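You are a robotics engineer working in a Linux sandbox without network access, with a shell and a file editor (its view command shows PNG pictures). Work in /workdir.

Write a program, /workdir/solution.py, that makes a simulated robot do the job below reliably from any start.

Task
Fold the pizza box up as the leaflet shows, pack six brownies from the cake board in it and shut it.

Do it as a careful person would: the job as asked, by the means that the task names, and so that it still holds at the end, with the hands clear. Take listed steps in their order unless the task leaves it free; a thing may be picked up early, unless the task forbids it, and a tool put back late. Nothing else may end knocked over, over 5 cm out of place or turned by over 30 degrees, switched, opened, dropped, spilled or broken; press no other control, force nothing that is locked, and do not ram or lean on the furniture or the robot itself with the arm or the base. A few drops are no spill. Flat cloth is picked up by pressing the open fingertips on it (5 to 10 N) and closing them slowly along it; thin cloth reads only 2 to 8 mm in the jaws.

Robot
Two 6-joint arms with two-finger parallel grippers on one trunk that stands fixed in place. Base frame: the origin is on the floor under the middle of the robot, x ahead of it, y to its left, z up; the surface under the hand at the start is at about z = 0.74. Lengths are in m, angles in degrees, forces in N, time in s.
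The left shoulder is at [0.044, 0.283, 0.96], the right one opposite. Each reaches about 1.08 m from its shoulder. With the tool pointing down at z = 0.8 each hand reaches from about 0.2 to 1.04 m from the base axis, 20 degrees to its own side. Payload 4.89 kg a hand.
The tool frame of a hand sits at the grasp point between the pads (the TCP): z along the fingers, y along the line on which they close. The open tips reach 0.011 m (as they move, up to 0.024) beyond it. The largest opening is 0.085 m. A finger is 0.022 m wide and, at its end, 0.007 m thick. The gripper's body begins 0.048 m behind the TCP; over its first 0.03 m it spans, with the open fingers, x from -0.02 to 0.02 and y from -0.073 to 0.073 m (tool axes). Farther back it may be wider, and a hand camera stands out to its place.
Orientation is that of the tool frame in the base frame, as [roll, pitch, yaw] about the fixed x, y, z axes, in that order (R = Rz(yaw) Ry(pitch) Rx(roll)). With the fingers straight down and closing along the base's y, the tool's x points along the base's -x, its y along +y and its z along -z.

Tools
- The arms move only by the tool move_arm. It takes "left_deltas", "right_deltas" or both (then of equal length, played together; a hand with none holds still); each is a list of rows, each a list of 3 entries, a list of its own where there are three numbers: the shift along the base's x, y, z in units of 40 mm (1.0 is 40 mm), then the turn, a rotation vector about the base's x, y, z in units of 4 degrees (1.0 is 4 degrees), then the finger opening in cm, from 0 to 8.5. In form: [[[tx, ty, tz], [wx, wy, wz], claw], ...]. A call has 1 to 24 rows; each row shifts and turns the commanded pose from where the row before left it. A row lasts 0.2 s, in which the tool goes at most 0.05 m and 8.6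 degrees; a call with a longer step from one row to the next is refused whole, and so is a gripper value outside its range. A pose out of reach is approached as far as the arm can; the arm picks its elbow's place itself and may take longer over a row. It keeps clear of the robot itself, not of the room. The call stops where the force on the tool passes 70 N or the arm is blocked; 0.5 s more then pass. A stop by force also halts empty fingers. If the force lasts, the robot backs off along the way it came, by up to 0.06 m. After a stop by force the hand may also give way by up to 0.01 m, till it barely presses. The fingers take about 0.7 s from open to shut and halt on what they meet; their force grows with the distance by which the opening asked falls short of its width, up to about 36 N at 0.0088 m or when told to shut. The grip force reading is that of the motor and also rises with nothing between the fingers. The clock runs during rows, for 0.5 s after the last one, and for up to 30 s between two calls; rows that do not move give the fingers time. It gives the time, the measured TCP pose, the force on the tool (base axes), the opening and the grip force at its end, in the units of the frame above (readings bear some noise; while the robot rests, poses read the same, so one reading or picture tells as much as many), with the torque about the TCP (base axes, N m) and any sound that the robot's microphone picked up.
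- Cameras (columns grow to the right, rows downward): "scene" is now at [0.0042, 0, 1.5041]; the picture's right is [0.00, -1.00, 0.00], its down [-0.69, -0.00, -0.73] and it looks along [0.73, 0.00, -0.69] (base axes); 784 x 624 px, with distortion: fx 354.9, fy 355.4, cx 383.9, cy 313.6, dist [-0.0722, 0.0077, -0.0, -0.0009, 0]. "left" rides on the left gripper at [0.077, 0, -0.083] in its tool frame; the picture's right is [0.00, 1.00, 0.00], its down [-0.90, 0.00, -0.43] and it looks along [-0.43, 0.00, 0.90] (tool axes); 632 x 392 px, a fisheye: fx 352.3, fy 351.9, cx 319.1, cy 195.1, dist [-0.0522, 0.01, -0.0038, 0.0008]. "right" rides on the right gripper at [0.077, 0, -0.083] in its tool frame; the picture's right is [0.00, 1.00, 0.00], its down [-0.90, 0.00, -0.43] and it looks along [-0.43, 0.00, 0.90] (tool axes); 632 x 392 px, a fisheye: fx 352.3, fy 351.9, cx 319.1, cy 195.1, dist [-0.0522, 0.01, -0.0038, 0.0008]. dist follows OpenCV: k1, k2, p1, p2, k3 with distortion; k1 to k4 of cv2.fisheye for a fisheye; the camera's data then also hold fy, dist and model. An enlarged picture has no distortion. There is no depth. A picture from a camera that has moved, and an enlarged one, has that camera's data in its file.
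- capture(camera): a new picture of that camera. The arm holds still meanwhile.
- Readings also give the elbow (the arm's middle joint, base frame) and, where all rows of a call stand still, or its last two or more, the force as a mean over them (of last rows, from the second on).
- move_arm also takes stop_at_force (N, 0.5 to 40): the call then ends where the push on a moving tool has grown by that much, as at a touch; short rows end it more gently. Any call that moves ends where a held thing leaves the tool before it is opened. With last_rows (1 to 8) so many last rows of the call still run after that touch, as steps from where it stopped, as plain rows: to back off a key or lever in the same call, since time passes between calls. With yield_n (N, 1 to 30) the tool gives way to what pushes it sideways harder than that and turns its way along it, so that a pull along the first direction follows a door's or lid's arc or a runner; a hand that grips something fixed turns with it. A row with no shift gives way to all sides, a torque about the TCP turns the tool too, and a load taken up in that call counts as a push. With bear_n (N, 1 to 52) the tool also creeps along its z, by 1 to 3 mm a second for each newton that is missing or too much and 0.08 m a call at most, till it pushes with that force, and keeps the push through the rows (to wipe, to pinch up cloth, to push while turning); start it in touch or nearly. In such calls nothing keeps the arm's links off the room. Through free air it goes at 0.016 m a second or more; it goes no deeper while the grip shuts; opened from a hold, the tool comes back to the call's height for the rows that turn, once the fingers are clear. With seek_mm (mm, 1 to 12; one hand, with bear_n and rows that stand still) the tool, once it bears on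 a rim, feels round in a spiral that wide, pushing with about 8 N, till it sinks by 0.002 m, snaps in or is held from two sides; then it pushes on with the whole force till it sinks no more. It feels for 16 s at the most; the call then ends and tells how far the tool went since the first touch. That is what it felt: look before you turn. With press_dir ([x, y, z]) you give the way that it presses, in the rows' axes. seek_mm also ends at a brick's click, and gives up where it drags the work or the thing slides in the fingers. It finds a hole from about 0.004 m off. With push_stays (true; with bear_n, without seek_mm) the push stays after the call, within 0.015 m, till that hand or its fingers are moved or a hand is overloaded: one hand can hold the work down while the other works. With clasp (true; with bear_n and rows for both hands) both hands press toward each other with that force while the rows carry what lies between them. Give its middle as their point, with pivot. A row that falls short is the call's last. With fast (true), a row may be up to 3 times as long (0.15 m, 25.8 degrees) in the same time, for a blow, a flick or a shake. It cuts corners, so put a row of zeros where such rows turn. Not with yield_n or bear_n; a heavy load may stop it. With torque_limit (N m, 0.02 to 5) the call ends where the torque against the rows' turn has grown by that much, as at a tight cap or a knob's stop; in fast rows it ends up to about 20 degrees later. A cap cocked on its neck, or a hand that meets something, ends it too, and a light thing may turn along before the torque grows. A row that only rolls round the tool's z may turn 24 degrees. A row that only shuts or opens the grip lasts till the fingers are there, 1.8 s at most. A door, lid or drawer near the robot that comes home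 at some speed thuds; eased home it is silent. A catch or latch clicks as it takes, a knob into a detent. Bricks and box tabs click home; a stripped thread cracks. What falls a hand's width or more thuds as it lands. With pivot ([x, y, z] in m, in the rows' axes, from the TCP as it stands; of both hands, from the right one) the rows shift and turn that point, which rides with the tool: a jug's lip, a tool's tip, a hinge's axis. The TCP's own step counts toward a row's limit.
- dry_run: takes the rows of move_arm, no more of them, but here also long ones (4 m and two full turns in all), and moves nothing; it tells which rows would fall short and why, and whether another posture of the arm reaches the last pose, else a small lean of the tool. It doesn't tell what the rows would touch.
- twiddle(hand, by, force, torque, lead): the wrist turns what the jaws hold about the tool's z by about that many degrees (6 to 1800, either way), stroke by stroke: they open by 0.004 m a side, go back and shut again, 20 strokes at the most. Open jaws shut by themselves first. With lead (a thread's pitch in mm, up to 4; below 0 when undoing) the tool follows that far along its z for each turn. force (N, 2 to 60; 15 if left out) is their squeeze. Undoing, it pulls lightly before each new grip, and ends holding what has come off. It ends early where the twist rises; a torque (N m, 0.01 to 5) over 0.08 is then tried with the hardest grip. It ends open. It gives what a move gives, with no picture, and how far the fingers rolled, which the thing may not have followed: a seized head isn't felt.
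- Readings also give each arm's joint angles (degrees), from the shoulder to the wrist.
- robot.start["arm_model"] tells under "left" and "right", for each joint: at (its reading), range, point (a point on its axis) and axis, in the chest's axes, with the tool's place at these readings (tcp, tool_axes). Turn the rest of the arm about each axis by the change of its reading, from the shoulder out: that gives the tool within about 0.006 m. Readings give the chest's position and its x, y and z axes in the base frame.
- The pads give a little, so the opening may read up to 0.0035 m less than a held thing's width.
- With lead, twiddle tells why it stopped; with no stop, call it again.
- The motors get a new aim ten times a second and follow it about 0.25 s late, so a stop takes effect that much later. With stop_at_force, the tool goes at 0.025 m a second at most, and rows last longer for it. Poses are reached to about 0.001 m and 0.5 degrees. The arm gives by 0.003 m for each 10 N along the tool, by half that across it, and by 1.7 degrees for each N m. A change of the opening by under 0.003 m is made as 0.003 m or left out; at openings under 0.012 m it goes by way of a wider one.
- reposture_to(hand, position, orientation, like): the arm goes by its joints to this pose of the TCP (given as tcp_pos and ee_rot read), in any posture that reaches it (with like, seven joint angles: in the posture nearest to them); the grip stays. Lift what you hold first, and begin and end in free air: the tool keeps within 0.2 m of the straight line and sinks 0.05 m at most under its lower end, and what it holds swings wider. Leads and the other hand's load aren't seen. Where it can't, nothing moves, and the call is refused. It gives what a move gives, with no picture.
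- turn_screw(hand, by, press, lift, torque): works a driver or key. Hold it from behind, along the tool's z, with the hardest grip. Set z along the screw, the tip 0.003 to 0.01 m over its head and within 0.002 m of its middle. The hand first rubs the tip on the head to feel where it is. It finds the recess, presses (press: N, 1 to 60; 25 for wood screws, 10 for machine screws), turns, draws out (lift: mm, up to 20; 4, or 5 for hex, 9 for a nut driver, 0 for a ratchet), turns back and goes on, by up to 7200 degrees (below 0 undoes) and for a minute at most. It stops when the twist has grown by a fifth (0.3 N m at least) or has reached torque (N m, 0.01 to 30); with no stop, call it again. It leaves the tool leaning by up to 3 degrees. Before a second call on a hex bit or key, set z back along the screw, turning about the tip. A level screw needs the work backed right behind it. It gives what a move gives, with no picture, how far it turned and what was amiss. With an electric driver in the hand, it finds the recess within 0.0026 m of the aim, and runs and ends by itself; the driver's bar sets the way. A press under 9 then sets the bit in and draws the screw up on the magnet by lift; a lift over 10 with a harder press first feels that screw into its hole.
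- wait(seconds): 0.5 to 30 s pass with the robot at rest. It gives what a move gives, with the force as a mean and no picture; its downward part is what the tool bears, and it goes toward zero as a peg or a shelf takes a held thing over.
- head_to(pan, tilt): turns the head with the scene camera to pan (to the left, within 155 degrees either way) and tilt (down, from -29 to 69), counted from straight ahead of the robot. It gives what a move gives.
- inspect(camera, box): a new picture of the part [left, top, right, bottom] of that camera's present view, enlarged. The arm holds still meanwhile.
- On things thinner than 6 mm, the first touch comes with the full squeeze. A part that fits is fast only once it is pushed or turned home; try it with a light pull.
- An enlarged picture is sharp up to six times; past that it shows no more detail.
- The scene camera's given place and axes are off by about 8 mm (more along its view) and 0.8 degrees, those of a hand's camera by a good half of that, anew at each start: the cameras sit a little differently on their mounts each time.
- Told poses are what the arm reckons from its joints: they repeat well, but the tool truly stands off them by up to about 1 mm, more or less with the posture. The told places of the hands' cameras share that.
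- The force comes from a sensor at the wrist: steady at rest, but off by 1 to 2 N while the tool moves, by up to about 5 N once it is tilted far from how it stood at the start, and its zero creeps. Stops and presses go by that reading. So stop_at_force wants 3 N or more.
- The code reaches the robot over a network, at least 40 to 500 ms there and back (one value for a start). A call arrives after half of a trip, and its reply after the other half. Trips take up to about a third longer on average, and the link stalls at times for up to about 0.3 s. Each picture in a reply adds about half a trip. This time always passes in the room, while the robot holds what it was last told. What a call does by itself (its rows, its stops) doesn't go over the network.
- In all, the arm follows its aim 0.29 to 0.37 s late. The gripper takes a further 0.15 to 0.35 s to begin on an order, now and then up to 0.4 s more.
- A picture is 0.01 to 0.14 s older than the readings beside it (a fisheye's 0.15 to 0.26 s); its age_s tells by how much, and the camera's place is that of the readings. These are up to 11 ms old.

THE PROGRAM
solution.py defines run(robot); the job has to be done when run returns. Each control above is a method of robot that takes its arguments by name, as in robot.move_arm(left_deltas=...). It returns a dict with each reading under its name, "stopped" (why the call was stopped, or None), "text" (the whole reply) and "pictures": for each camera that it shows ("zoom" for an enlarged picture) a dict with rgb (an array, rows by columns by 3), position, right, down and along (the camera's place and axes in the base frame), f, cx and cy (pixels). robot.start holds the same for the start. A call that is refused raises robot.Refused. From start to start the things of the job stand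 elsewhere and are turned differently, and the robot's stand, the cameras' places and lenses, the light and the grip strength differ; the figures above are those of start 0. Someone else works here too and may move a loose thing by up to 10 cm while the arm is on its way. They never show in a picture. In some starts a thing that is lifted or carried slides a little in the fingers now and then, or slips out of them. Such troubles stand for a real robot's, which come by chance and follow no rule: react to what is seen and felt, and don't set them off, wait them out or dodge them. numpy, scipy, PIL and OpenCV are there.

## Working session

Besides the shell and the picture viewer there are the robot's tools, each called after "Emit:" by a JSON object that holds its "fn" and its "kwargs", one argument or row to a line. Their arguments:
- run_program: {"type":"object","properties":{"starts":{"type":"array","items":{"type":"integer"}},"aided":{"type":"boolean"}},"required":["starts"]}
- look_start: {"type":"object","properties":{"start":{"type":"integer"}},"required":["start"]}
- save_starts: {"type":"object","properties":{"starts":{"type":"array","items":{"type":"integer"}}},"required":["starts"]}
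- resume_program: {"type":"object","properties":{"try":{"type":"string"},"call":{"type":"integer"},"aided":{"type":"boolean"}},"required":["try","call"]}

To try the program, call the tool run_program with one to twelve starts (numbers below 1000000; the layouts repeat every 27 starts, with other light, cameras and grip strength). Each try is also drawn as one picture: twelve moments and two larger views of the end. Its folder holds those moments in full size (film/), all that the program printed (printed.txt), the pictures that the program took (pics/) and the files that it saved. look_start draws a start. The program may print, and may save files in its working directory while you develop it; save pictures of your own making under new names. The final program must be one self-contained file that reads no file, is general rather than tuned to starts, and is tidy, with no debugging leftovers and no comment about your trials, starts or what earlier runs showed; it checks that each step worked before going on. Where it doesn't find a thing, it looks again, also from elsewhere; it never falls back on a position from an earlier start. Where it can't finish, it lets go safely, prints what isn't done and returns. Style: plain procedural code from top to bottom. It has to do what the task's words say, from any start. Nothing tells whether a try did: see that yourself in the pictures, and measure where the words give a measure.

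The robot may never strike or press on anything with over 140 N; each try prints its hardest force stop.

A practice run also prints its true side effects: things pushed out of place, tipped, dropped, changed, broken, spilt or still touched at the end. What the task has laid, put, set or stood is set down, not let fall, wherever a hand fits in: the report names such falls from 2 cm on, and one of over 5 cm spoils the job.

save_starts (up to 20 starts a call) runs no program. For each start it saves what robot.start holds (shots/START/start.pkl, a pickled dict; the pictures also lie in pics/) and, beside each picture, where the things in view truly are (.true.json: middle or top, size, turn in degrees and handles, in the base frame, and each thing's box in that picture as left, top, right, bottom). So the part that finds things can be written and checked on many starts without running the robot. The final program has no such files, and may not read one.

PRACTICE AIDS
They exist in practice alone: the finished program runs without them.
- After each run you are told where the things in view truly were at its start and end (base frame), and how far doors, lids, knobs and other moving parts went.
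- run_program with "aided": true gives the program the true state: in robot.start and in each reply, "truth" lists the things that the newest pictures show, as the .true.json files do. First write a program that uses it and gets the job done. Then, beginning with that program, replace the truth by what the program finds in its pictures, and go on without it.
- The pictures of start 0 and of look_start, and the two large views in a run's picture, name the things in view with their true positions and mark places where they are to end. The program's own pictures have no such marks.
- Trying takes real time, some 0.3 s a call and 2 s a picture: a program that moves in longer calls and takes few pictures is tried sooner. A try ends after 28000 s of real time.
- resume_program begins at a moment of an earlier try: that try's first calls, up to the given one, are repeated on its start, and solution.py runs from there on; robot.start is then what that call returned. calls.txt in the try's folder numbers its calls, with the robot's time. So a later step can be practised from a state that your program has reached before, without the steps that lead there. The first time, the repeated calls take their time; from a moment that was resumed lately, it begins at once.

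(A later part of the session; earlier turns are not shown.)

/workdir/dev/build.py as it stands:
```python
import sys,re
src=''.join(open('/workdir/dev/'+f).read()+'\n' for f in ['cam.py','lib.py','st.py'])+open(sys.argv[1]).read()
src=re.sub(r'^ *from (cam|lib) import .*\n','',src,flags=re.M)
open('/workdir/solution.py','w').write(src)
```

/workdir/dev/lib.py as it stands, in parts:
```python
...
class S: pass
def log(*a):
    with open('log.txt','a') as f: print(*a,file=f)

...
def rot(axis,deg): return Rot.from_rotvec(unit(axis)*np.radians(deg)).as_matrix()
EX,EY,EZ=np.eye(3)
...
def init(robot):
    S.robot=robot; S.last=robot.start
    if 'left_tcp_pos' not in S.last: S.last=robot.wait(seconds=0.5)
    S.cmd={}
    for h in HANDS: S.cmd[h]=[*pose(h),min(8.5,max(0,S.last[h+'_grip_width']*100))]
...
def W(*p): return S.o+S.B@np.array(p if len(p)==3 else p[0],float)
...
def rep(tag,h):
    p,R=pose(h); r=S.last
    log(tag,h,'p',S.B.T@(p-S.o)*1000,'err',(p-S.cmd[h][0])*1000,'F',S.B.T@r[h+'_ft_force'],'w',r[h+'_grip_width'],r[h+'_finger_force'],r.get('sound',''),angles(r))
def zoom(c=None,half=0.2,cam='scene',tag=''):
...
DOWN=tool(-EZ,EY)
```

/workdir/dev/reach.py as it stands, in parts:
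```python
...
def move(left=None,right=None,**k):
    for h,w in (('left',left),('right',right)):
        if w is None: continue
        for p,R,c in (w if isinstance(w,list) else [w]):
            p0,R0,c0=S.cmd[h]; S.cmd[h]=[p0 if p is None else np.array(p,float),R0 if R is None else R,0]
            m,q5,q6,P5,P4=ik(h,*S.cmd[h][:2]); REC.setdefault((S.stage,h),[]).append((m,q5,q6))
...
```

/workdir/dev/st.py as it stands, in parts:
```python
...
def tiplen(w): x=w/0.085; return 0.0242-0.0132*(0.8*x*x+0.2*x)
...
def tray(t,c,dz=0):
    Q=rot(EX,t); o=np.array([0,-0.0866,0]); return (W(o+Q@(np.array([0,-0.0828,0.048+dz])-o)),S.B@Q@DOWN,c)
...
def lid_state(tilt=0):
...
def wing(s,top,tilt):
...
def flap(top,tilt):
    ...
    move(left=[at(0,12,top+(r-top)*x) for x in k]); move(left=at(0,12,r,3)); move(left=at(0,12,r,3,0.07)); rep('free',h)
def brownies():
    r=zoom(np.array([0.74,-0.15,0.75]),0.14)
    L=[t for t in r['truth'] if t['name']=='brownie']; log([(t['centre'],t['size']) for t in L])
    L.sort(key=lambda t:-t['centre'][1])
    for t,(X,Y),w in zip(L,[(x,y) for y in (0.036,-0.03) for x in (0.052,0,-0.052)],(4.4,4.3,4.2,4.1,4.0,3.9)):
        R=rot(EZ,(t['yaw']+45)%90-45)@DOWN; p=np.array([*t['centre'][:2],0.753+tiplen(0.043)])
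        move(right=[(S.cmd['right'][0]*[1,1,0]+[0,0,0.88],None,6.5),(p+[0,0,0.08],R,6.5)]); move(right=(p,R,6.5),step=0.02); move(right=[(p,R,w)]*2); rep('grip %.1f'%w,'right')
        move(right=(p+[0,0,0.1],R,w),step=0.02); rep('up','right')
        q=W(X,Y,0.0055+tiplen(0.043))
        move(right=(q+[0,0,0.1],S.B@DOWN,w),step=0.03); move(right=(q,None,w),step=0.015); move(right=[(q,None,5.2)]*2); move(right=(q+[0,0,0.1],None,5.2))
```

View /workdir/o.jpg

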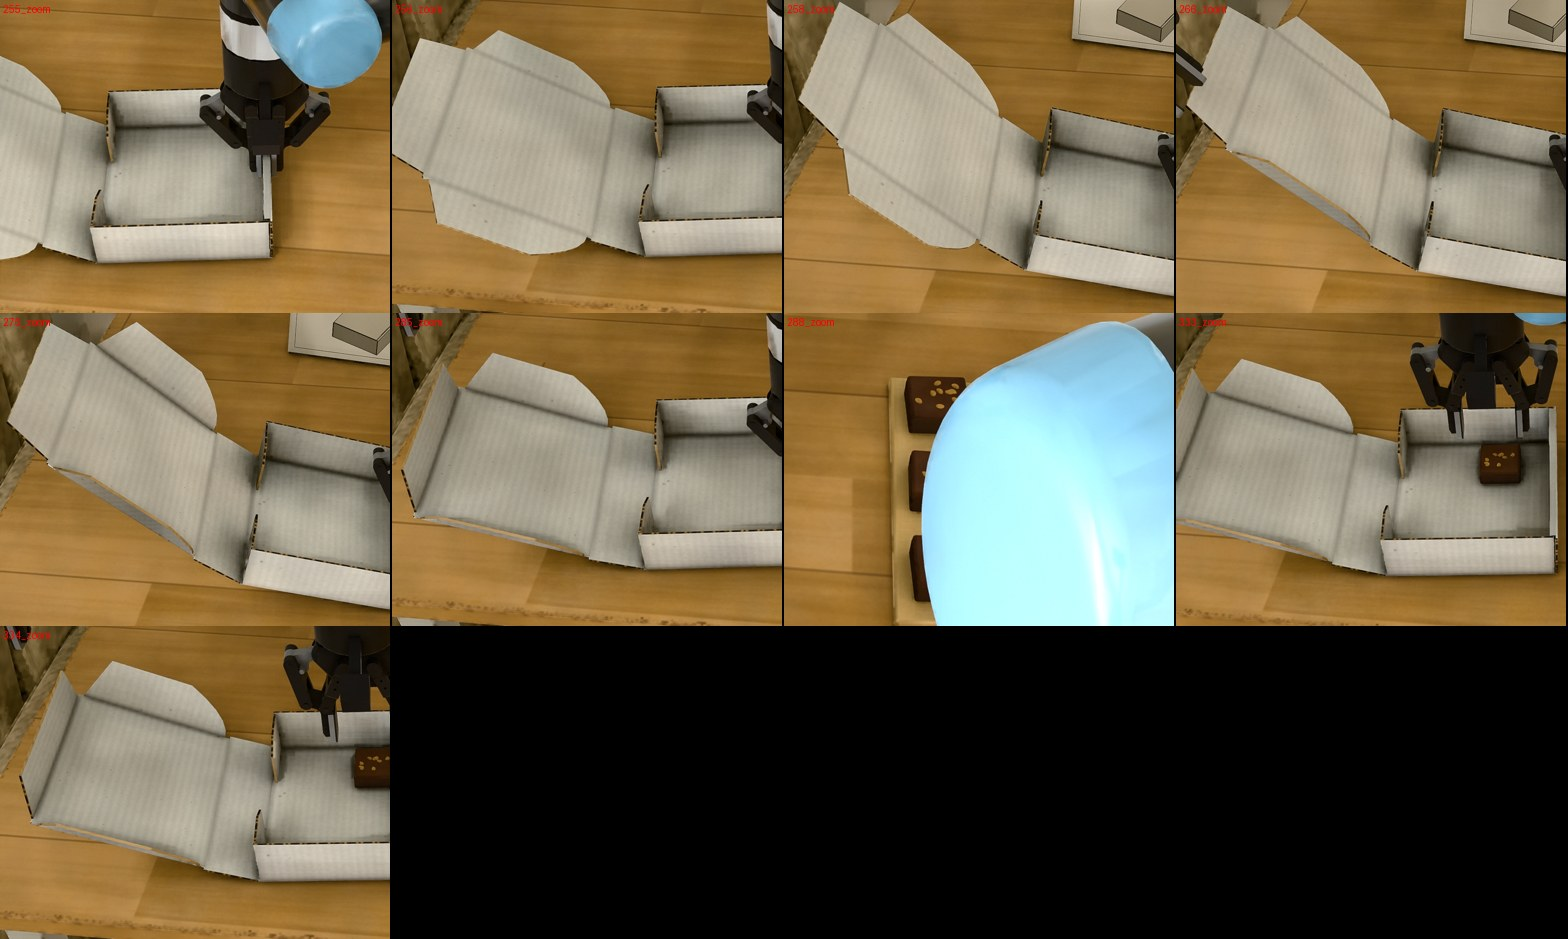

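```bash
cd /workdir
grep -n "" runs/036_start6/calls.txt | sed -n 232,246p; python - <<'E'
s=open('/workdir/dev/st.py').read()
a=s.index('def brownies')
s=s[:a]+'''def brownies(ws=(4.2,4.1,4.0,3.9,3.8,3.6)):
    move(right=(np.array([0.62,-0.42,0.98]),DOWN,6.5))
    r=zoom(np.array([0.74,-0.15,0.75]),0.14)
    L=[t for t in r['truth'] if t['name']=='brownie']; log([(t['centre'],t['yaw']) for t in L])
    L.sort(key=lambda t:-t['centre'][1])
    for t,(X,Y),w in zip(L,[(x,y) for y in (0.034,-0.03) for x in (0.052,0,-0.052)],ws):
        R=rot(EZ,(t['yaw']+45)%90-45)@DOWN; p=np.array([*t['centre'][:2],0.753+tiplen(0.043)])
        move(right=[(S.cmd['right'][0]*[1,1,0]+[0,0,0.87],None,6.0),(p+[0,0,0.08],R,6.0)]); move(right=(p,R,6.0),step=0.02); move(right=[(p,R,w)]*4); rep('grip %.1f'%w,'right')
        move(right=(p+[0,0,0.09],R,w),step=0.02); move(right=[(None,None,None)]*3); rep('up','right')
        q=W(X,Y,0.0055+tiplen(0.043))
        move(right=(q+[0,0,0.09],S.B@DOWN,w),step=0.03); move(right=(q,None,w),step=0.015); rep('down','right'); move(right=[(q,None,5.0)]*4); rep('open','right')
        if X==0: zoom(W(0,0,0.04),0.12)
        move(right=(q+[0,0,0.1],None,5.0))
'''
open('/workdir/dev/st.py','w').write(s)
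E
cat > dev/e8.py <<'E'
def run(robot):
    init(robot); zoom(np.array([0.74,0.19,0.76])); S.o=np.array([0.72,0.19,0.74]); S.B=rot(EZ,8); S.cmd['right']=list(tray(0,0))
    S.o[:2]=(0.70,0.06); S.B=rot(EZ,0); move(right=tray(0,0),step=0.015,turn=3)
    move(right=[tray(0,3)]*2); move(right=tray(0,3,0.08)); brownies(); move(right=(np.array([0.62,-0.3,0.98]),DOWN,0)); zoom(W(0,0.1,0.05),0.2); lid_state()
E
python dev/build.py dev/e8.py && echo ok
```

```text
232:232 463.9 s move_arm
233:233 465.7 s move_arm
234:234 467.0 s move_arm
235:235 468.4 s move_arm
236:236 468.7 s inspect
237:237 470.9 s move_arm
238:238 472.3 s move_arm
239:239 472.6 s inspect
240:240 475.4 s move_arm
241:241 477.2 s move_arm
242:242 479.0 s move_arm
243:243 480.9 s move_arm
244:244 484.1 s move_arm
245:245 485.5 s move_arm
246:246 487.4 s move_arm
ok
```

Emit:
{"fn": "resume_program", "kwargs": {
  "try": "036_start6",
  "call": 236,
  "aided": true
}}

```text
start 6: the program ran to its end; ended at 601 s after 66 calls; force stops 0; side effects: none; picture: runs/037_start6/film.png
truly, at the start (base frame, m): pizza box middle [0.77, 0.167, 0.741], turned -30.0 degrees; brownie middle [0.804, -0.132, 0.76], turned -87.0 degrees; pizza box inside top [0.77, 0.168, 0.742], turned -30.0 degrees; brownie middle [0.644, -0.132, 0.76], turned -86.0 degrees; brownie middle [0.724, -0.21, 0.76], turned -91.0 degrees; brownie middle [0.804, -0.21, 0.76], turned -90.0 degrees; brownie middle [0.724, -0.132, 0.76], turned -90.0 degrees; brownie middle [0.644, -0.21, 0.76], turned -92.0 degrees; folded teal t-shirt middle [0.735, -0.399, 0.771], turned -89.0 degrees; folded teal t-shirt middle [0.745, -0.395, 0.75], turned -91.0 degrees; pizza box left side middle [0.663, 0.228, 0.741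], turned to 0.0 degrees (shut 90.0, open 0.0); pizza box left back ear middle [0.719, 0.324, 0.741], turned to 0.0 degrees (shut 90.0, open 0.0); pizza box left front ear middle [0.608, 0.13, 0.741], turned to -0.0 degrees (shut 90.0, open 0.0); pizza box back wall middle [0.825, 0.264, 0.741], turned to -0.0 degrees (shut 90.0, open 0.0); cake board middle [0.724, -0.171, 0.745], turned -90.0 degrees; pizza box front wall middle [0.714, 0.07, 0.741], turned to -0.0 degrees (shut 90.0, open 0.0)
truly, at the end (base frame, m): pizza box middle [0.702, 0.052, 0.741], turned -1.0 degrees; brownie middle [0.752, 0.086, 0.752], turned -91.0 degrees; pizza box inside top [0.702, 0.054, 0.742], turned -1.0 degrees; brownie middle [0.699, 0.089, 0.752], turned -90.0 degrees; brownie middle [0.648, 0.091, 0.752], turned -89.0 degrees; brownie middle [0.724, -0.21, 0.76], turned -91.0 degrees; brownie middle [0.699, 0.026, 0.752], turned -90.0 degrees; brownie middle [0.648, 0.03, 0.752], turned -90.0 degrees; pizza box lid flap middle [0.709, 0.337, 0.845], turned to 64.7 degrees (shut 90.0, open 0.0); folded teal t-shirt middle [0.735, -0.399, 0.771], turned -89.0 degrees; folded teal t-shirt middle [0.745, -0.395, 0.75], turned -91.0 degrees; pizza box left lid wing middle [0.603, 0.261, 0.808], turned to 55.0 degrees (shut 90.0, open 0.0); cake board middle [0.724, -0.171, 0.745], turned -90.0 degrees; pizza box lid middle [0.707, 0.262, 0.791], turned to 4.5 degrees (shut 90.0, open 0.0); pizza box right lid wing middle [0.811, 0.256, 0.808], turned to 55.1 degrees (shut 90.0, open 0.0); pizza box wall top middle [0.7, -0.031, 0.794], turned to 88.5 degrees (shut 90.0, open 0.0)
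truly, parts that move: pizza box left side turns from 90 (shut) to 0 (open) degrees: 0 at the start, 0 to 89.5 on the way, 89.5 at the end; pizza box left back ear turns from 90 (shut) to 0 (open) degrees: 0 at the start, 0 to 91.7 on the way, 82 at the end; pizza box left front ear turns from 90 (shut) to 0 (open) degrees: -0 at the start, -0 to 89.6 on the way, 89.6 at the end; pizza box back wall turns from 90 (shut) to 0 (open) degrees: -0 at the start, -0 to 19 on the way, 19 at the end; pizza box front wall turns from 90 (shut) to 0 (open) degrees: -0 at the start, -0 to 89.7 on the way, 89.5 at the end; pizza box wall top turns from 90 (shut) to 0 (open) degrees: 90 at the start, 88.1 to 90 on the way, 88.5 at the end; pizza box inner wall turns from 90 (shut) to 0 (open) degrees: 90.5 at the start, 90.5 to 91.1 on the way, 90.7 at the end; pizza box right side turns from 90 (shut) to 0 (open) degrees: 89.3 at the start, 89.3 to 91.5 on the way, 91.4 at the end
```

```bash
cd /workdir; X="lbe|rbe|wt|iw|fw|lfe|rs|ls|lf|llw|rlw" ./l zoom 1: | cut -c1-220
```

```text
/workdir/runs/037_start6 6
[([0.804, -0.132, 0.76], -87.0), ([0.644, -0.132, 0.76], -86.0), ([0.724, -0.21, 0.76], -91.0), ([0.804, -0.21, 0.76], -90.0), ([0.724, -0.132, 0.76], -90.0), ([0.644, -0.21, 0.76], -92.0)]
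grip 4.2 right p [ 103.3 -191.5   33.3]  F [-0.2  0.   0.7] w 0.0416 1.5  {box: ([1.0, 0.0, 1.0], 0.0, 0)}
up right p [ 103.2 -191.6  122.7]  F [ 0.2 -0.4 -0.6] w 0.0416 1.2  {l: 4.6, box: ([1.0, 0.0, 1.0], 0.0, 0)}
down right p [51.9 34.6 28.1]  F [-1.1 -1.   5.5] w 0.042 1.7  {bw: 18.8, box: ([3.0, 1.0, 1.0], -1.0, 0)}
open right p [51.9 34.8 27.9]  F [-0.2 -0.5  0.4] w 0.0504 0.1  {bw: 18.8, box: ([3.0, 1.0, 1.0], -1.0, 0)}
grip 4.1 right p [ -56.5 -191.8   33.2]  F [ 0.1 -0.5 -0.1] w 0.0416 1.7  {box: ([3.0, 1.0, 1.0], -1.0, 0)}
up right p [ -56.7 -192.   123.3]  F [-0.1 -0.1 -1.2] w 0.0416 1.7  {box: ([3.0, 1.0, 1.0], -1.0, 0)}
down right p [-0.3 33.8 27.6]  F [ 0.1 -1.1  2.9] w 0.042 2.5  {bw: 18.8, box: ([3.0, 1.0, 1.0], -1.0, 0)}
open right p [-0.7 33.5 25.9]  F [-0.2 -0.5 -0.1] w 0.0496 0.0  {bw: 18.8, box: ([3.0, 1.0, 1.0], -1.0, 0)}
grip 4.0 right p [  23.7 -193.    33.6]  F [ 0.3 -0.3  1.2] w 0.0408 1.5  {box: ([3.0, 1.0, 1.0], -1.0, 0)}
up right p [  23.2 -193.   123.6]  F [-0.5 -0.7 -1.5] w 0.0408 1.8  {box: ([3.0, 1.0, 1.0], -1.0, 0)}
down right p [-52.2  32.8  27.9]  F [-0.3 -0.6  3.7] w 0.0413 2.9  {bw: 18.8, box: ([3.0, 1.0, 1.0], -1.0, 0)}
open right p [-52.3  32.9  26.3]  F [-0.4 -0.6  0. ] w 0.05 0.0  {bw: 18.7, box: ([2.0, 1.0, 1.0], -1.0, 0)}
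  stopped: stopped in row 4 (right hand): the held thing left the tool; the comma
grip 3.9 right p [  23.7 -271.5   33.5]  F [-0.5 -0.7  0.5] w 0.0428 0.1  {box: ([2.0, 1.0, 1.0], -1.0, 0)}
  stopped: stopped in row 5 (right hand): the held thing left the tool; the comma
up right p [  24.  -269.5  118.8]  F [ 0.  -0.6 -1.4] w 0.0388 0.0  {box: ([2.0, 1.0, 1.0], -1.0, 0)}
down right p [ 52.1 -29.6  29.1]  F [-0.8  0.   6.2] w 0.0388 0.1  {bw: 18.8, box: ([2.0, 1.0, 1.0], -1.0, 0)}
open right p [ 51.9 -29.6  29. ]  F [-0.1 -0.4  0.3] w 0.0496 0.0  {bw: 18.9, box: ([3.0, -3.0, 1.0], -2.0, 0)}
grip 3.8 right p [ 103.6 -270.3   33.7]  F [ 0.  -0.8  0.3] w 0.0392 4.3  {box: ([3.0, -3.0, 1.0], -2.0, 0)}
up right p [ 103.6 -270.2  123.1]  F [-0.3 -0.8 -0.9] w 0.0392 3.8  {box: ([3.0, -3.0, 1.0], -2.0, 0)}
down right p [ -0.6 -30.1  26.4]  F [-0.2 -0.7 -0.6] w 0.0392 3.8  {bw: 18.9, box: ([3.0, -3.0, 1.0], -2.0, 0)}
open right p [ -0.7 -30.   26.4]  F [-0.2  0.3  0.9] w 0.0496 0.0  {bw: 19.0, box: ([2.0, -7.0, 1.0], -2.0, 0)}
grip 3.6 right p [ -56.9 -270.1   33.9]  F [-0.2 -0.9  0.6] w 0.038 5.8  {box: ([2.0, -7.0, 1.0], -2.0, 0)}
up right p [ -57.3 -270.1  123.4]  F [-0.1 -1.2 -1.3] w 0.038 5.7  {box: ([2.0, -7.0, 1.0], -2.0, 0)}
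down right p [-53.2 -29.4  26.9]  F [ 0.2 -0.6  0.3] w 0.038 5.0  {bw: 19.0, box: ([2.0, -7.0, 1.0], -2.0, 0)}
open right p [-53.3 -29.3  26.8]  F [0.4 0.  0.5] w 0.0504 0.0  {bw: 19.0, box: ([2.0, -8.0, 1.0], -1.0, 0)}
LID [19.9  4.5] {lid flap: 64.7, left lid wing: 55.0, lid: 4.5, right lid wing: 55.1}
```

View /workdir/o.jpg

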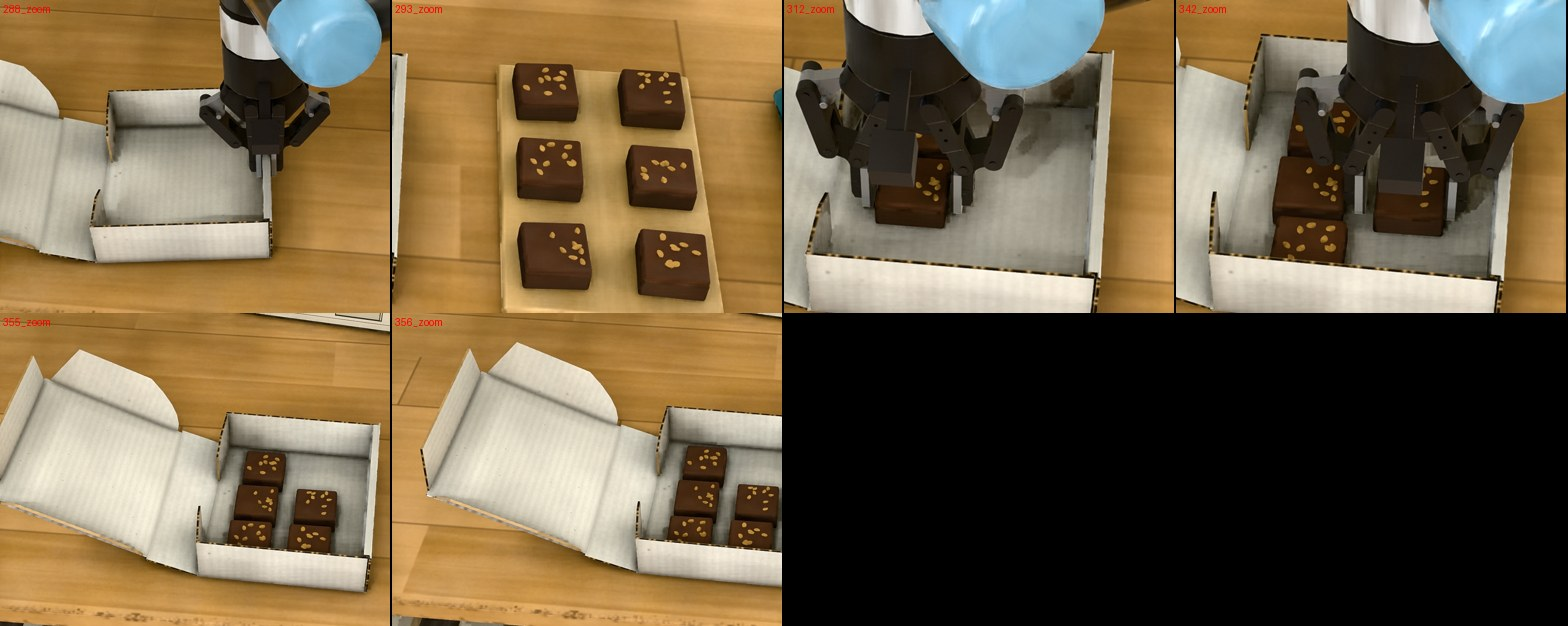

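```bash
cd /workdir; cat runs/037_start6/printed.txt | head -20; ls runs/037_start6/film; grep -c "" runs/037_start6/calls.txt; sed -n 236,304p runs/037_start6/calls.txt | awk '{printf "%s:%s ",$1,$4}'
```

```text
00_411s.png
01_435s.png
02_435s.png
03_461s.png
04_469s.png
05_495s.png
06_495s.png
07_523s.png
08_551s.png
09_580s.png
10_580s.png
11_601s.png
302
236:inspect 237:capture 238:inspect 239:move_arm 240:move_arm 241:move_arm 242:move_arm 243:inspect 244:move_arm 245:move_arm 246:move_arm 247:move_arm 248:move_arm 249:move_arm 250:move_arm 251:move_arm 252:move_arm 253:move_arm 254:move_arm 255:move_arm 256:move_arm 257:move_arm 258:move_arm 259:move_arm 260:move_arm 261:inspect 262:move_arm 263:move_arm 264:move_arm 265:move_arm 266:move_arm 267:move_arm 268:move_arm 269:move_arm 270:move_arm 271:move_arm 272:move_arm 273:move_arm 274:move_arm 275:move_arm 276:move_arm 277:move_arm 278:move_arm 279:move_arm 280:move_arm 281:move_arm 282:move_arm 283:move_arm 284:move_arm 285:move_arm 286:move_arm 287:move_arm 288:move_arm 289:inspect 290:move_arm 291:move_arm 292:move_arm 293:move_arm 294:move_arm 295:move_arm 296:move_arm 297:move_arm 298:move_arm 299:move_arm 300:move_arm 301:inspect 302:inspect 
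```

```bash
cd /workdir
python - <<'E'
s=open('/workdir/dev/st.py').read()
a=s.index('def brownies')
s=s[:a]+'''def brownies(w=3.85):
    move(right=(np.array([0.62,-0.42,0.98]),DOWN,6.5))
    r=zoom(np.array([0.74,-0.15,0.75]),0.14)
    L=[t for t in r['truth'] if t['name']=='brownie']
    L.sort(key=lambda t:-t['centre'][1]); Q=rot(EZ,90)@DOWN
    for t,(X,Y0,Y) in zip(L,[(x,*y) for y in ((0.045,0.054),(-0.006,0.006),(-0.047,-0.043)) for x in (0.033,-0.033)]):
        R=rot(EZ,(t['yaw']+45)%90-45)@Q; p=np.array([*t['centre'][:2],0.753+tiplen(0.043)])
        move(right=[(S.cmd['right'][0]*[1,1,0]+[0,0,0.87],None,6.0),(p+[0,0,0.08],R,6.0)]); move(right=(p,R,6.0),step=0.02); move(right=[(p,R,w)]*4)
        move(right=(p+[0,0,0.09],R,w),step=0.02); rep('up','right')
        q=W(X,Y,0.0062+tiplen(0.043)); q0=W(X,Y0,0.01+tiplen(0.043))
        move(right=(q0+[0,0,0.09],S.B@Q,w),step=0.03); move(right=[(q0,None,w),(q,None,w)],step=0.015); rep('down','right'); move(right=[(q,None,5.0)]*4)
        move(right=(q+[0,0,0.1],None,5.0))
'''
open('/workdir/dev/st.py','w').write(s)
E
python dev/build.py dev/e8.py && echo ok; cat dev/ik.py dev/reach.py
```

```text
ok
import numpy as np
def ik(h,p,R):
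    "margin of reach (m), wrist-2 angle from singular (deg), roll q6, q4, heights of wrist points"
    s=1 if h=='left' else -1; base=np.array([0.06,0.42*s,0.96]); z=R[:,2]
    P5=p-0.242*z; d=P5-base; r=np.hypot(d[0],d[1]); az=np.arctan2(d[1],d[0])+s*np.arcsin(min(1,0.134/r))
    er=np.array([np.cos(az),np.sin(az),0]); ey=np.array([-np.sin(az),np.cos(az),0])
    a5=np.cross(z,ey); n=np.linalg.norm(a5); a5/=n
    P4=P5-0.1*a5; d=P4-base; D=np.hypot(d@er,d[2])
    y0=np.cross(a5,z); q6=np.degrees(np.arctan2(R[:,1]@np.cross(-z,y0),R[:,1]@y0))
    return 0.817-D,np.degrees(np.arcsin(min(1,n))),q6,P5,P4
import sys,re; sys.path.insert(0,'/workdir/dev')
from ik import ik
exec(open('/workdir/solution.py').read())
REC={}
def move(left=None,right=None,**k):
    for h,w in (('left',left),('right',right)):
        if w is None: continue
        for p,R,c in (w if isinstance(w,list) else [w]):
            p0,R0,c0=S.cmd[h]; S.cmd[h]=[p0 if p is None else np.array(p,float),R0 if R is None else R,0]
            m,q5,q6,P5,P4=ik(h,*S.cmd[h][:2]); REC.setdefault((S.stage,h),[]).append((m,q5,q6))
def nop(*a,**k): return 0
truth_frame=zoom=rep=log=sync=touch=push=nop
def pose(h,r=None): return S.cmd[h][:2]
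def loc(h): return np.array([-1,0,0])
def seat(h,hinge,out,r,half,f=10): move(**{h:(hinge+out*(r+half)+EZ*TIP,None,None)}); return -10
S.last={'left_ft_force':np.zeros(3),'right_ft_force':np.zeros(3),'text':''}
def check(stages,x,y,yaw):
    REC.clear(); S.o=np.array([x,y,0.74]); S.B=rot(EZ,yaw); S.cmd={h:[np.array([0.6,0.3*s,1]),DOWN,0] for h,s in (('left',1),('right',-1))}
    for st in stages: S.stage=st; eval(st)
    print('%.2f %.2f %3d'%(x,y,yaw),' '.join('%s/%s %d'%(k[0][:8],k[1][0],min(a[0] for a in v)*1000)+('!s' if min(a[1] for a in v)<20 else '')+('!r%d'%max(abs(a[2]) for a in v) if max(abs(a[2]) for a in v)>165 else '') for k,v in REC.items() if min(a[0] for a in v)<0.04 or min(a[1] for a in v)<20 or max(abs(a[2]) for a in v)>165))
if __name__=='__main__':
    for x,y in ((0.70,0.15),(0.74,0.19),(0.77,0.19)):
        for yaw in (-25,-12,0,12,25): check(sys.argv[1:],x,y,yaw)
```

Emit:
{"fn": "resume_program", "kwargs": {
  "try": "036_start6",
  "call": 236,
  "aided": true
}}

```text
start 6: the program ran to its end; ended at 591 s after 58 calls; force stops 0; side effects: brownie was dropped, not set down; brownie was let fall 8 cm into its place; brownie was let fall 4 cm into its place; brownie was let fall 2 cm into its place; picture: runs/038_start6/film.png
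truly, at the start (base frame, m): pizza box middle [0.77, 0.167, 0.741], turned -30.0 degrees; brownie middle [0.804, -0.132, 0.76], turned -87.0 degrees; pizza box inside top [0.77, 0.168, 0.742], turned -30.0 degrees; brownie middle [0.644, -0.132, 0.76], turned -86.0 degrees; brownie middle [0.724, -0.21, 0.76], turned -91.0 degrees; brownie middle [0.804, -0.21, 0.76], turned -90.0 degrees; brownie middle [0.724, -0.132, 0.76], turned -90.0 degrees; brownie middle [0.644, -0.21, 0.76], turned -92.0 degrees; folded teal t-shirt middle [0.735, -0.399, 0.771], turned -89.0 degrees; folded teal t-shirt middle [0.745, -0.395, 0.75], turned -91.0 degrees; pizza box left side middle [0.663, 0.228, 0.741], turned to 0.0 degrees (shut 90.0, open 0.0); pizza box left back ear middle [0.719, 0.324, 0.741], turned to 0.0 degrees (shut 90.0, open 0.0); pizza box left front ear middle [0.608, 0.13, 0.741], turned to -0.0 degrees (shut 90.0, open 0.0); pizza box back wall middle [0.825, 0.264, 0.741], turned to -0.0 degrees (shut 90.0, open 0.0); cake board middle [0.724, -0.171, 0.745], turned -90.0 degrees; pizza box front wall middle [0.714, 0.07, 0.741], turned to -0.0 degrees (shut 90.0, open 0.0)
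truly, at the end (base frame, m): pizza box middle [0.701, 0.06, 0.741], turned 0.0 degrees; brownie middle [0.732, 0.113, 0.752], turned -90.0 degrees; pizza box inside top [0.701, 0.062, 0.742], turned 0.0 degrees; brownie middle [0.733, 0.065, 0.752], turned -90.0 degrees; brownie middle [0.724, -0.211, 0.76], turned -91.0 degrees; brownie middle [0.645, -0.21, 0.76], turned -92.0 degrees; brownie middle [0.643, -0.132, 0.76], turned -86.0 degrees; brownie middle [0.804, -0.21, 0.76], turned -90.0 degrees; pizza box lid flap middle [0.703, 0.346, 0.845], turned to 64.8 degrees (shut 90.0, open 0.0); folded teal t-shirt middle [0.735, -0.399, 0.771], turned -89.0 degrees; folded teal t-shirt middle [0.745, -0.395, 0.75], turned -91.0 degrees; pizza box lid middle [0.703, 0.27, 0.79], turned to 4.6 degrees (shut 90.0, open 0.0); pizza box left lid wing middle [0.598, 0.268, 0.807], turned to 55.0 degrees (shut 90.0, open 0.0); cake board middle [0.724, -0.171, 0.745], turned -90.0 degrees; pizza box right lid wing middle [0.807, 0.266, 0.807], turned to 55.1 degrees (shut 90.0, open 0.0); pizza box wall top middle [0.7, -0.023, 0.794], turned to 88.1 degrees (shut 90.0, open 0.0)
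truly, parts that move: pizza box left side turns from 90 (shut) to 0 (open) degrees: 0 at the start, 0 to 89.3 on the way, 89.3 at the end; pizza box left back ear turns from 90 (shut) to 0 (open) degrees: 0 at the start, 0 to 91.6 on the way, 91.6 at the end; pizza box left front ear turns from 90 (shut) to 0 (open) degrees: -0 at the start, -0 to 89.6 on the way, 89.6 at the end; pizza box back wall turns from 90 (shut) to 0 (open) degrees: -0 at the start, -0 to 18.7 on the way, 18.7 at the end; pizza box front wall turns from 90 (shut) to 0 (open) degrees: -0 at the start, -0 to 89.5 on the way, 89.5 at the end; pizza box wall top turns from 90 (shut) to 0 (open) degrees: 89.6 at the start, 88.1 to 89.6 on the way, 88.1 at the end; pizza box inner wall turns from 90 (shut) to 0 (open) degrees: 90.9 at the start, 90.9 to 91.1 on the way, 91.1 at the end; pizza box right front ear turns from 90 (shut) to 0 (open) degrees: 89.6 at the start, 89.6 to 89.6 on the way, 89.6 at the end
```

```bash
cd /workdir; X="lbe|rbe|wt|iw|fw|lfe|rs|ls|lf|llw|rlw" ./l zoom 1: | cut -c1-220
```

```text
/workdir/runs/038_start6 4
up right p [ 103.1 -191.6  123.1]  F [-0.2 -0.9 -1. ] w 0.04 2.3  {rfe: 89.6, box: ([1.0, 0.0, 1.0], 0.0, 0)}
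down right p [32.  53.7 27.2]  F [ 0.4 -0.8 -0.1] w 0.04 2.8  {bw: 18.7, rfe: 89.6, box: ([1.0, 0.0, 1.0], 0.0, 0)}
  stopped: stopped in row 4 (right hand): the held thing left the tool; the comma
  stopped: stopped in row 5 (right hand): the held thing left the tool; the comma
up right p [ -56.1 -192.   105.9]  F [-0.1 -0.7 -0.7] w 0.0384 0.1  {rfe: 89.6, box: ([1.0, 0.0, 1.0], 0.0, 0)}
down right p [-33.2  53.8  26.2]  F [ 0.  -1.4 -0.3] w 0.0384 0.1  {bw: 18.7, box: ([1.0, 0.0, 1.0], 0.0, 0)}
up right p [  23.5 -191.5  123.5]  F [-0.3 -0.7 -0.5] w 0.04 3.0  {rfe: 89.6, box: ([1.0, 0.0, 1.0], 0.0, 0)}
down right p [32.9  6.1 26.4]  F [-0.2 -0.6 -0.1] w 0.04 3.0  {rfe: 89.6, bw: 18.7, box: ([1.0, 0.0, 1.0], 0.0, 0)}
  stopped: stopped in row 4 (right hand): the held thing left the tool; the comma
  stopped: stopped in row 5 (right hand): the held thing left the tool; the comma
up right p [  24.1 -270.5  122.5]  F [-0.5 -0.4 -0.8] w 0.042 0.1  {rfe: 89.6, box: ([1.0, 0.0, 1.0], 0.0, 0)}
down right p [-33.    4.9  27.1]  F [-0.3 -1.1 -0.2] w 0.0388 0.0  {bw: 18.7, box: ([1.0, 0.0, 1.0], 0.0, 0)}
  stopped: stopped in row 4 (right hand): the held thing left the tool; the comma
  stopped: stopped in row 5 (right hand): the held thing left the tool; the comma
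up right p [ 103.7 -270.   114.1]  F [-0.2 -0.2 -0.9] w 0.0392 0.0  {rfe: 89.6, box: ([1.0, 0.0, 1.0], 0.0, 0)}
down right p [ 33.1 -42.7  26.6]  F [-0.5 -1.4  0.1] w 0.0392 0.0  {rfe: 89.6, box: ([1.0, 0.0, 1.0], 0.0, 0)}
  stopped: stopped in row 4 (right hand): the held thing left the tool; the comma
  stopped: stopped in row 5 (right hand): the held thing left the tool; the comma
up right p [ -56.  -269.8  123.2]  F [-0.4 -0.7 -0.2] w 0.038 0.2  {box: ([1.0, 0.0, 1.0], 0.0, 0)}
down right p [-33.  -43.4  26.5]  F [ 0.2 -1.1 -0.5] w 0.0376 0.2  {rfe: 89.6, box: ([1.0, 0.0, 1.0], 0.0, 0)}
LID [18.6  4.6] {lid flap: 64.8, lid: 4.6, left lid wing: 55.0, right lid wing: 55.1}
```

```bash
cd /workdir; cat > dev/e9.py <<'E'
def run(robot):
    init(robot); S.o=np.array([0.70,0.06,0.74]); S.B=rot(EZ,0); Q=rot(EZ,90)@DOWN
    def st(tag): r=S.last; log(tag,'t',r['clock'],'w',r['right_grip_width'],'f',r['right_finger_force'],'Fz',r['right_ft_force'][2],'z',r['right_tcp_pos'][2],r['stopped'] or '')
    L=[t for t in robot.start['truth'] if t['name']=='brownie']; L.sort(key=lambda t:-t['centre'][1])
    for t,mode in zip(L,(0,0,1,1,2,2)):
        R=rot(EZ,(t['yaw']+45)%90-45)@Q; p=np.array([*t['centre'][:2],0.753+tiplen(0.043)]); w=3.85
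        move(right=[(S.cmd['right'][0]*[1,1,0]+[0,0,0.84],None,6.0),(p+[0,0,0.06],R,6.0)]); move(right=(p,R,6.0),step=0.02); st('at %d'%mode)
        if mode==0: move(right=[(p,R,w)]*4); st('close')
        if mode==1: move(right=(p,R,w)); st('close')
        if mode==2: move(right=(p,R,4.8)); st('pre'); move(right=(p,R,w)); st('close')
        for i in range(2): move(right=[(p,R,w)]*2); st(' again')
        move(right=(p+[0,0,0.01],R,w),step=0.005); st(' up'); S.last=robot.wait(seconds=2); st(' wait')
        move(right=(p,R,w),step=0.005); move(right=(p,R,5.0)); st(' open')
E
python dev/build.py dev/e9.py && echo ok
```

```text
ok
```

Emit:
{"fn": "resume_program", "kwargs": {
  "try": "038_start6",
  "call": 243,
  "aided": true
}}

```text
start 6: the program ran to its end; ended at 585 s after 56 calls; force stops 0; side effects: none; picture: runs/039_start6/film.png
truly, at the start (base frame, m): pizza box middle [0.77, 0.167, 0.741], turned -30.0 degrees; brownie middle [0.804, -0.132, 0.76], turned -87.0 degrees; pizza box inside top [0.77, 0.168, 0.742], turned -30.0 degrees; brownie middle [0.644, -0.132, 0.76], turned -86.0 degrees; brownie middle [0.724, -0.21, 0.76], turned -91.0 degrees; brownie middle [0.804, -0.21, 0.76], turned -90.0 degrees; brownie middle [0.724, -0.132, 0.76], turned -90.0 degrees; brownie middle [0.644, -0.21, 0.76], turned -92.0 degrees; folded teal t-shirt middle [0.735, -0.399, 0.771], turned -89.0 degrees; folded teal t-shirt middle [0.745, -0.395, 0.75], turned -91.0 degrees; pizza box left side middle [0.663, 0.228, 0.741], turned to 0.0 degrees (shut 90.0, open 0.0); pizza box left back ear middle [0.719, 0.324, 0.741], turned to 0.0 degrees (shut 90.0, open 0.0); pizza box left front ear middle [0.608, 0.13, 0.741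], turned to -0.0 degrees (shut 90.0, open 0.0); pizza box back wall middle [0.825, 0.264, 0.741], turned to -0.0 degrees (shut 90.0, open 0.0); cake board middle [0.724, -0.171, 0.745], turned -90.0 degrees; pizza box front wall middle [0.714, 0.07, 0.741], turned to -0.0 degrees (shut 90.0, open 0.0)
truly, at the end (base frame, m): pizza box middle [0.701, 0.06, 0.741], turned 0.0 degrees; brownie middle [0.804, -0.132, 0.76], turned -87.0 degrees; pizza box inside top [0.701, 0.062, 0.742], turned 0.0 degrees; brownie middle [0.644, -0.132, 0.76], turned -86.0 degrees; brownie middle [0.724, -0.21, 0.76], turned -91.0 degrees; brownie middle [0.804, -0.21, 0.76], turned -90.0 degrees; brownie middle [0.724, -0.132, 0.76], turned -90.0 degrees; brownie middle [0.644, -0.211, 0.76], turned -92.0 degrees; cake board middle [0.724, -0.171, 0.745], turned -90.0 degrees; pizza box left front ear middle [0.633, -0.022, 0.768], turned to 89.6 degrees (shut 90.0, open 0.0); pizza box lid flap middle [0.703, 0.346, 0.845], turned to 64.8 degrees (shut 90.0, open 0.0); pizza box front wall middle [0.7, -0.026, 0.768], turned to 89.5 degrees (shut 90.0, open 0.0); pizza box wall top middle [0.7, -0.023, 0.794], turned to 88.1 degrees (shut 90.0, open 0.0); pizza box inner wall middle [0.7, -0.019, 0.768], turned to 91.1 degrees (shut 90.0, open 0.0); folded teal t-shirt middle [0.745, -0.395, 0.75], turned -91.0 degrees; folded teal t-shirt middle [0.735, -0.399, 0.771], turned -89.0 degrees
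truly, parts that move: pizza box left side turns from 90 (shut) to 0 (open) degrees: 0 at the start, 0 to 89.3 on the way, 89.3 at the end; pizza box left back ear turns from 90 (shut) to 0 (open) degrees: 0 at the start, 0 to 91.6 on the way, 91.6 at the end; pizza box left front ear turns from 90 (shut) to 0 (open) degrees: -0 at the start, -0 to 89.6 on the way, 89.6 at the end; pizza box back wall turns from 90 (shut) to 0 (open) degrees: -0 at the start, -0 to 18.7 on the way, 18.7 at the end; pizza box front wall turns from 90 (shut) to 0 (open) degrees: -0 at the start, -0 to 89.5 on the way, 89.5 at the end; pizza box wall top turns from 90 (shut) to 0 (open) degrees: 89.6 at the start, 88.1 to 89.6 on the way, 88.1 at the end; pizza box inner wall turns from 90 (shut) to 0 (open) degrees: 90.9 at the start, 90.9 to 91.1 on the way, 91.1 at the end; pizza box right front ear turns from 90 (shut) to 0 (open) degrees: 89.6 at the start, 89.6 to 89.6 on the way, 89.6 at the end
```

```bash
cd /workdir; cat $(ls -d runs/* | tail -1)/log.txt | cut -c1-300
```

```text
at 0 t 485.4 w 0.06 f 0.0 Fz -0.2 z 0.7734 
close t 487.6 w 0.04 f 3.1 Fz 1.1 z 0.7734 
 again t 488.9 w 0.04 f 2.8 Fz 1.3 z 0.7734 
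 again t 490.3 w 0.04 f 2.8 Fz 1.3 z 0.7734 
 up t 491.7 w 0.04 f 3.0 Fz -1.2 z 0.7824 
 wait t 494.6 w 0.04 f 2.8 Fz -1.3 z 0.7824 
 open t 497.9 w 0.0496 f 0.0 Fz -0.3 z 0.7735 
at 0 t 501.9 w 0.0608 f 0.1 Fz 0.4 z 0.7727 
  stopped: stopped in row 4 (right hand): the held thing left the tool; the comma
close t 504.2 w 0.0423 f 0.0 Fz -0.2 z 0.7722 stopped in row 4 (right hand): the held thing left the tool; the commanded pose is now the measured one
  stopped: stopped in row 2 (right hand): the held thing left the tool; the comma
 again t 506.0 w 0.042 f 4.2 Fz 0.4 z 0.773 stopped in row 2 (right hand): the held thing left the tool; the commanded pose is now the measured one
  stopped: stopped in row 2 (right hand): the held thing left the tool; the comma
 again t 507.5 w 0.0416 f 5.6 Fz 0.6 z 0.7733 stopped in row 2 (right hand): the held thing left the tool; the commanded pose is now the measured one
  stopped: stopped in row 2 (right hand): the held thing left the tool; the comma
 up t 509.1 w 0.0428 f 2.1 Fz -0.4 z 0.7839 stopped in row 2 (right hand): the held thing left the tool; the commanded pose is now the measured one
 wait t 511.9 w 0.0352 f 12.0 Fz 0.3 z 0.7843 
 open t 515.5 w 0.0496 f 0.0 Fz -0.1 z 0.7729 
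at 1 t 519.1 w 0.0608 f 0.1 Fz 0.2 z 0.7734 
  stopped: stopped in row 1 (right hand): the held thing left the tool; the comma
close t 521.5 w 0.042 f 0.4 Fz 0.2 z 0.7725 stopped in row 1 (right hand): the held thing left the tool; the commanded pose is now the measured one
  stopped: stopped in row 2 (right hand): the held thing left the tool; the comma
 again t 523.3 w 0.042 f 3.1 Fz 0.0 z 0.7728 stopped in row 2 (right hand): the held thing left the tool; the commanded pose is now the measured one
  stopped: stopped in row 2 (right hand): the held thing left the tool; the comma
 again t 524.7 w 0.042 f 0.9 Fz -0.2 z 0.7731 stopped in row 2 (right hand): the held thing left the tool; the commanded pose is now the measured one
  stopped: stopped in row 3 (right hand): the held thing left the tool; the comma
 up t 526.3 w 0.048 f 0.1 Fz -0.2 z 0.7833 stopped in row 3 (right hand): the held thing left the tool; the commanded pose is now the measured one
 wait t 529.1 w 0.0396 f 2.9 Fz 0.3 z 0.7841 
 open t 533.4 w 0.05 f 0.0 Fz 0.3 z 0.7755 
at 1 t 536.8 w 0.06 f 0.0 Fz 0.0 z 0.773 
close t 538.5 w 0.0384 f 4.5 Fz 1.9 z 0.7735 
 again t 539.9 w 0.0384 f 5.3 Fz 1.7 z 0.7735 
 again t 541.3 w 0.0384 f 5.4 Fz 1.7 z 0.7735 
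 up t 542.7 w 0.0384 f 4.4 Fz -1.3 z 0.7828 
 wait t 545.5 w 0.0384 f 5.0 Fz -1.2 z 0.7829 
 open t 548.5 w 0.05 f 0.2 Fz -0.1 z 0.7734 
at 2 t 552.1 w 0.06 f 0.1 Fz -0.3 z 0.7732 
pre t 553.7 w 0.048 f 0.0 Fz 0.0 z 0.7732 
  stopped: stopped in row 1 (right hand): the held thing left the tool; the comma
close t 556.1 w 0.0413 f 0.8 Fz -0.1 z 0.7727 stopped in row 1 (right hand): the held thing left the tool; the commanded pose is now the measured one
 again t 558.3 w 0.0364 f 14.1 Fz 0.6 z 0.7737 
  stopped: stopped in row 2 (right hand): the held thing left the tool; the comma
 again t 559.2 w 0.0423 f 2.0 Fz -0.1 z 0.7734 stopped in row 2 (right hand): the held thing left the tool; the commanded pose is now the measured one
 up t 560.5 w 0.0396 f 1.8 Fz -1.4 z 0.7829 
 wait t 563.3 w 0.0396 f 1.9 Fz -1.4 z 0.7829 
 open t 566.1 w 0.0504 f 0.1 Fz -0.4 z 0.7736 
at 2 t 570.1 w 0.0604 f 0.0 Fz 0.0 z 0.7735 
pre t 571.6 w 0.0484 f 0.1 Fz -0.3 z 0.7733 
  stopped: stopped in row 1 (right hand): the held thing left the tool; the comma
close t 573.8 w 0.042 f 1.4 Fz -0.2 z 0.7731 stopped in row 1 (right hand): the held thing left the tool; the commanded pose is now the measured one
  stopped: stopped in row 2 (right hand): the held thing left the tool; the comma
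 again t 575.9 w 0.042 f 0.8 Fz 0.7 z 0.7733 stopped in row 2 (right hand): the held thing left the tool; the commanded pose is now the measured one
  stopped: stopped in row 2 (right hand): the held thing left the tool; the comma
 again t 577.2 w 0.0436 f 2.0 Fz -0.4 z 0.7729 stopped in row 2 (right hand): the held thing left the tool; the commanded pose is now the measured one
  stopped: stopped in row 3 (right hand): the held thing left the tool; the comma
 up t 578.7 w 0.0416 f 0.9 Fz -0.7 z 0.7829 stopped in row 3 (right hand): the held thing left the tool; the commanded pose is now the measured one
 wait t 581.5 w 0.0384 f 4.1 Fz -0.5 z 0.7834 
  stopped: stopped in row 2 (right hand): the held thing left the tool; the comma
 open t 584.5 w 0.0504 f 0.2 Fz 0.4 z 0.7733 
```

```bash
cd /workdir; cat > dev/e9.py <<'E'
def run(robot):
    init(robot); S.o=np.array([0.70,0.06,0.74]); S.B=rot(EZ,0); Q=rot(EZ,90)@DOWN
    def st(): r=S.last; return '%.1f/%.1f/%.1f%s'%(r['right_grip_width']*1000,r['right_finger_force'],r['right_ft_force'][2],'!' if r['stopped'] else '')
    L=[t for t in robot.start['truth'] if t['name']=='brownie']; L.sort(key=lambda t:-t['centre'][1])
    for t in L:
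        R=rot(EZ,(t['yaw']+45)%90-45)@Q; w=3.85; p=np.array([*t['centre'][:2],0.753+tiplen(0.043)])
        move(right=[(S.cmd['right'][0]*[1,1,0]+[0,0,0.84],None,6.0),(p+[0,0,0.06],R,6.0)])
        for z in (0.760,0.758,0.756,0.754,0.752):
            p[2]=z+tiplen(0.043); move(right=(p,R,5.2),step=0.02)
            move(right=(p,R,w)); a=st(); move(right=(p+[0,0,0.006],R,w),step=0.003); b=st(); move(right=(p,R,w),step=0.003); move(right=(p,R,5.2)); log('Z',z,a,b)
E
python dev/build.py dev/e9.py && echo ok
```

```text
ok
```

Emit:
{"fn": "resume_program", "kwargs": {
  "try": "038_start6",
  "call": 243,
  "aided": true
}}

```text
start 6: the program ran to its end; ended at 740 s after 156 calls; force stops 0; side effects: none; picture: runs/040_start6/film.png
truly, at the start (base frame, m): pizza box middle [0.77, 0.167, 0.741], turned -30.0 degrees; brownie middle [0.804, -0.132, 0.76], turned -87.0 degrees; pizza box inside top [0.77, 0.168, 0.742], turned -30.0 degrees; brownie middle [0.644, -0.132, 0.76], turned -86.0 degrees; brownie middle [0.724, -0.21, 0.76], turned -91.0 degrees; brownie middle [0.804, -0.21, 0.76], turned -90.0 degrees; brownie middle [0.724, -0.132, 0.76], turned -90.0 degrees; brownie middle [0.644, -0.21, 0.76], turned -92.0 degrees; folded teal t-shirt middle [0.735, -0.399, 0.771], turned -89.0 degrees; folded teal t-shirt middle [0.745, -0.395, 0.75], turned -91.0 degrees; pizza box left side middle [0.663, 0.228, 0.741], turned to 0.0 degrees (shut 90.0, open 0.0); pizza box left back ear middle [0.719, 0.324, 0.741], turned to 0.0 degrees (shut 90.0, open 0.0); pizza box left front ear middle [0.608, 0.13, 0.741], turned to -0.0 degrees (shut 90.0, open 0.0); pizza box back wall middle [0.825, 0.264, 0.741], turned to -0.0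 degrees (shut 90.0, open 0.0); cake board middle [0.724, -0.171, 0.745], turned -90.0 degrees; pizza box front wall middle [0.714, 0.07, 0.741], turned to -0.0 degrees (shut 90.0, open 0.0)
truly, at the end (base frame, m): pizza box middle [0.701, 0.06, 0.741], turned 0.0 degrees; brownie middle [0.805, -0.132, 0.76], turned -87.0 degrees; pizza box inside top [0.701, 0.062, 0.742], turned 0.0 degrees; brownie middle [0.645, -0.132, 0.76], turned -86.0 degrees; brownie middle [0.725, -0.21, 0.76], turned -91.0 degrees; brownie middle [0.804, -0.211, 0.76], turned -90.0 degrees; brownie middle [0.725, -0.131, 0.76], turned -90.0 degrees; brownie middle [0.644, -0.211, 0.76], turned -92.0 degrees; cake board middle [0.725, -0.171, 0.745], turned -90.0 degrees; pizza box left front ear middle [0.633, -0.022, 0.768], turned to 89.6 degrees (shut 90.0, open 0.0); pizza box lid flap middle [0.703, 0.346, 0.845], turned to 64.8 degrees (shut 90.0, open 0.0); pizza box front wall middle [0.7, -0.026, 0.768], turned to 89.5 degrees (shut 90.0, open 0.0); pizza box wall top middle [0.7, -0.023, 0.794], turned to 88.1 degrees (shut 90.0, open 0.0); pizza box inner wall middle [0.7, -0.019, 0.768], turned to 91.1 degrees (shut 90.0, open 0.0); folded teal t-shirt middle [0.745, -0.395, 0.75], turned -91.0 degrees; folded teal t-shirt middle [0.735, -0.399, 0.771], turned -89.0 degrees
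truly, parts that move: pizza box left side turns from 90 (shut) to 0 (open) degrees: 0 at the start, 0 to 89.3 on the way, 89.3 at the end; pizza box left back ear turns from 90 (shut) to 0 (open) degrees: 0 at the start, 0 to 0 on the way, 0 at the end; pizza box left front ear turns from 90 (shut) to 0 (open) degrees: -0 at the start, -0 to 89.6 on the way, 89.6 at the end; pizza box back wall turns from 90 (shut) to 0 (open) degrees: -0 at the start, -0 to 18.7 on the way, 18.7 at the end; pizza box front wall turns from 90 (shut) to 0 (open) degrees: -0 at the start, -0 to 89.5 on the way, 89.5 at the end; pizza box lid flap turns from 90 (shut) to 0 (open) degrees: 64.8 at the start, 64.8 to 64.8 on the way, 64.8 at the end; pizza box lid turns from 90 (shut) to 0 (open) degrees: 4.6 at the start, 4.6 to 4.6 on the way, 4.6 at the end; pizza box left lid wing turns from 90 (shut) to 0 (open) degrees: 55 at the start, 55 to 55 on the way, 55 at the end
```

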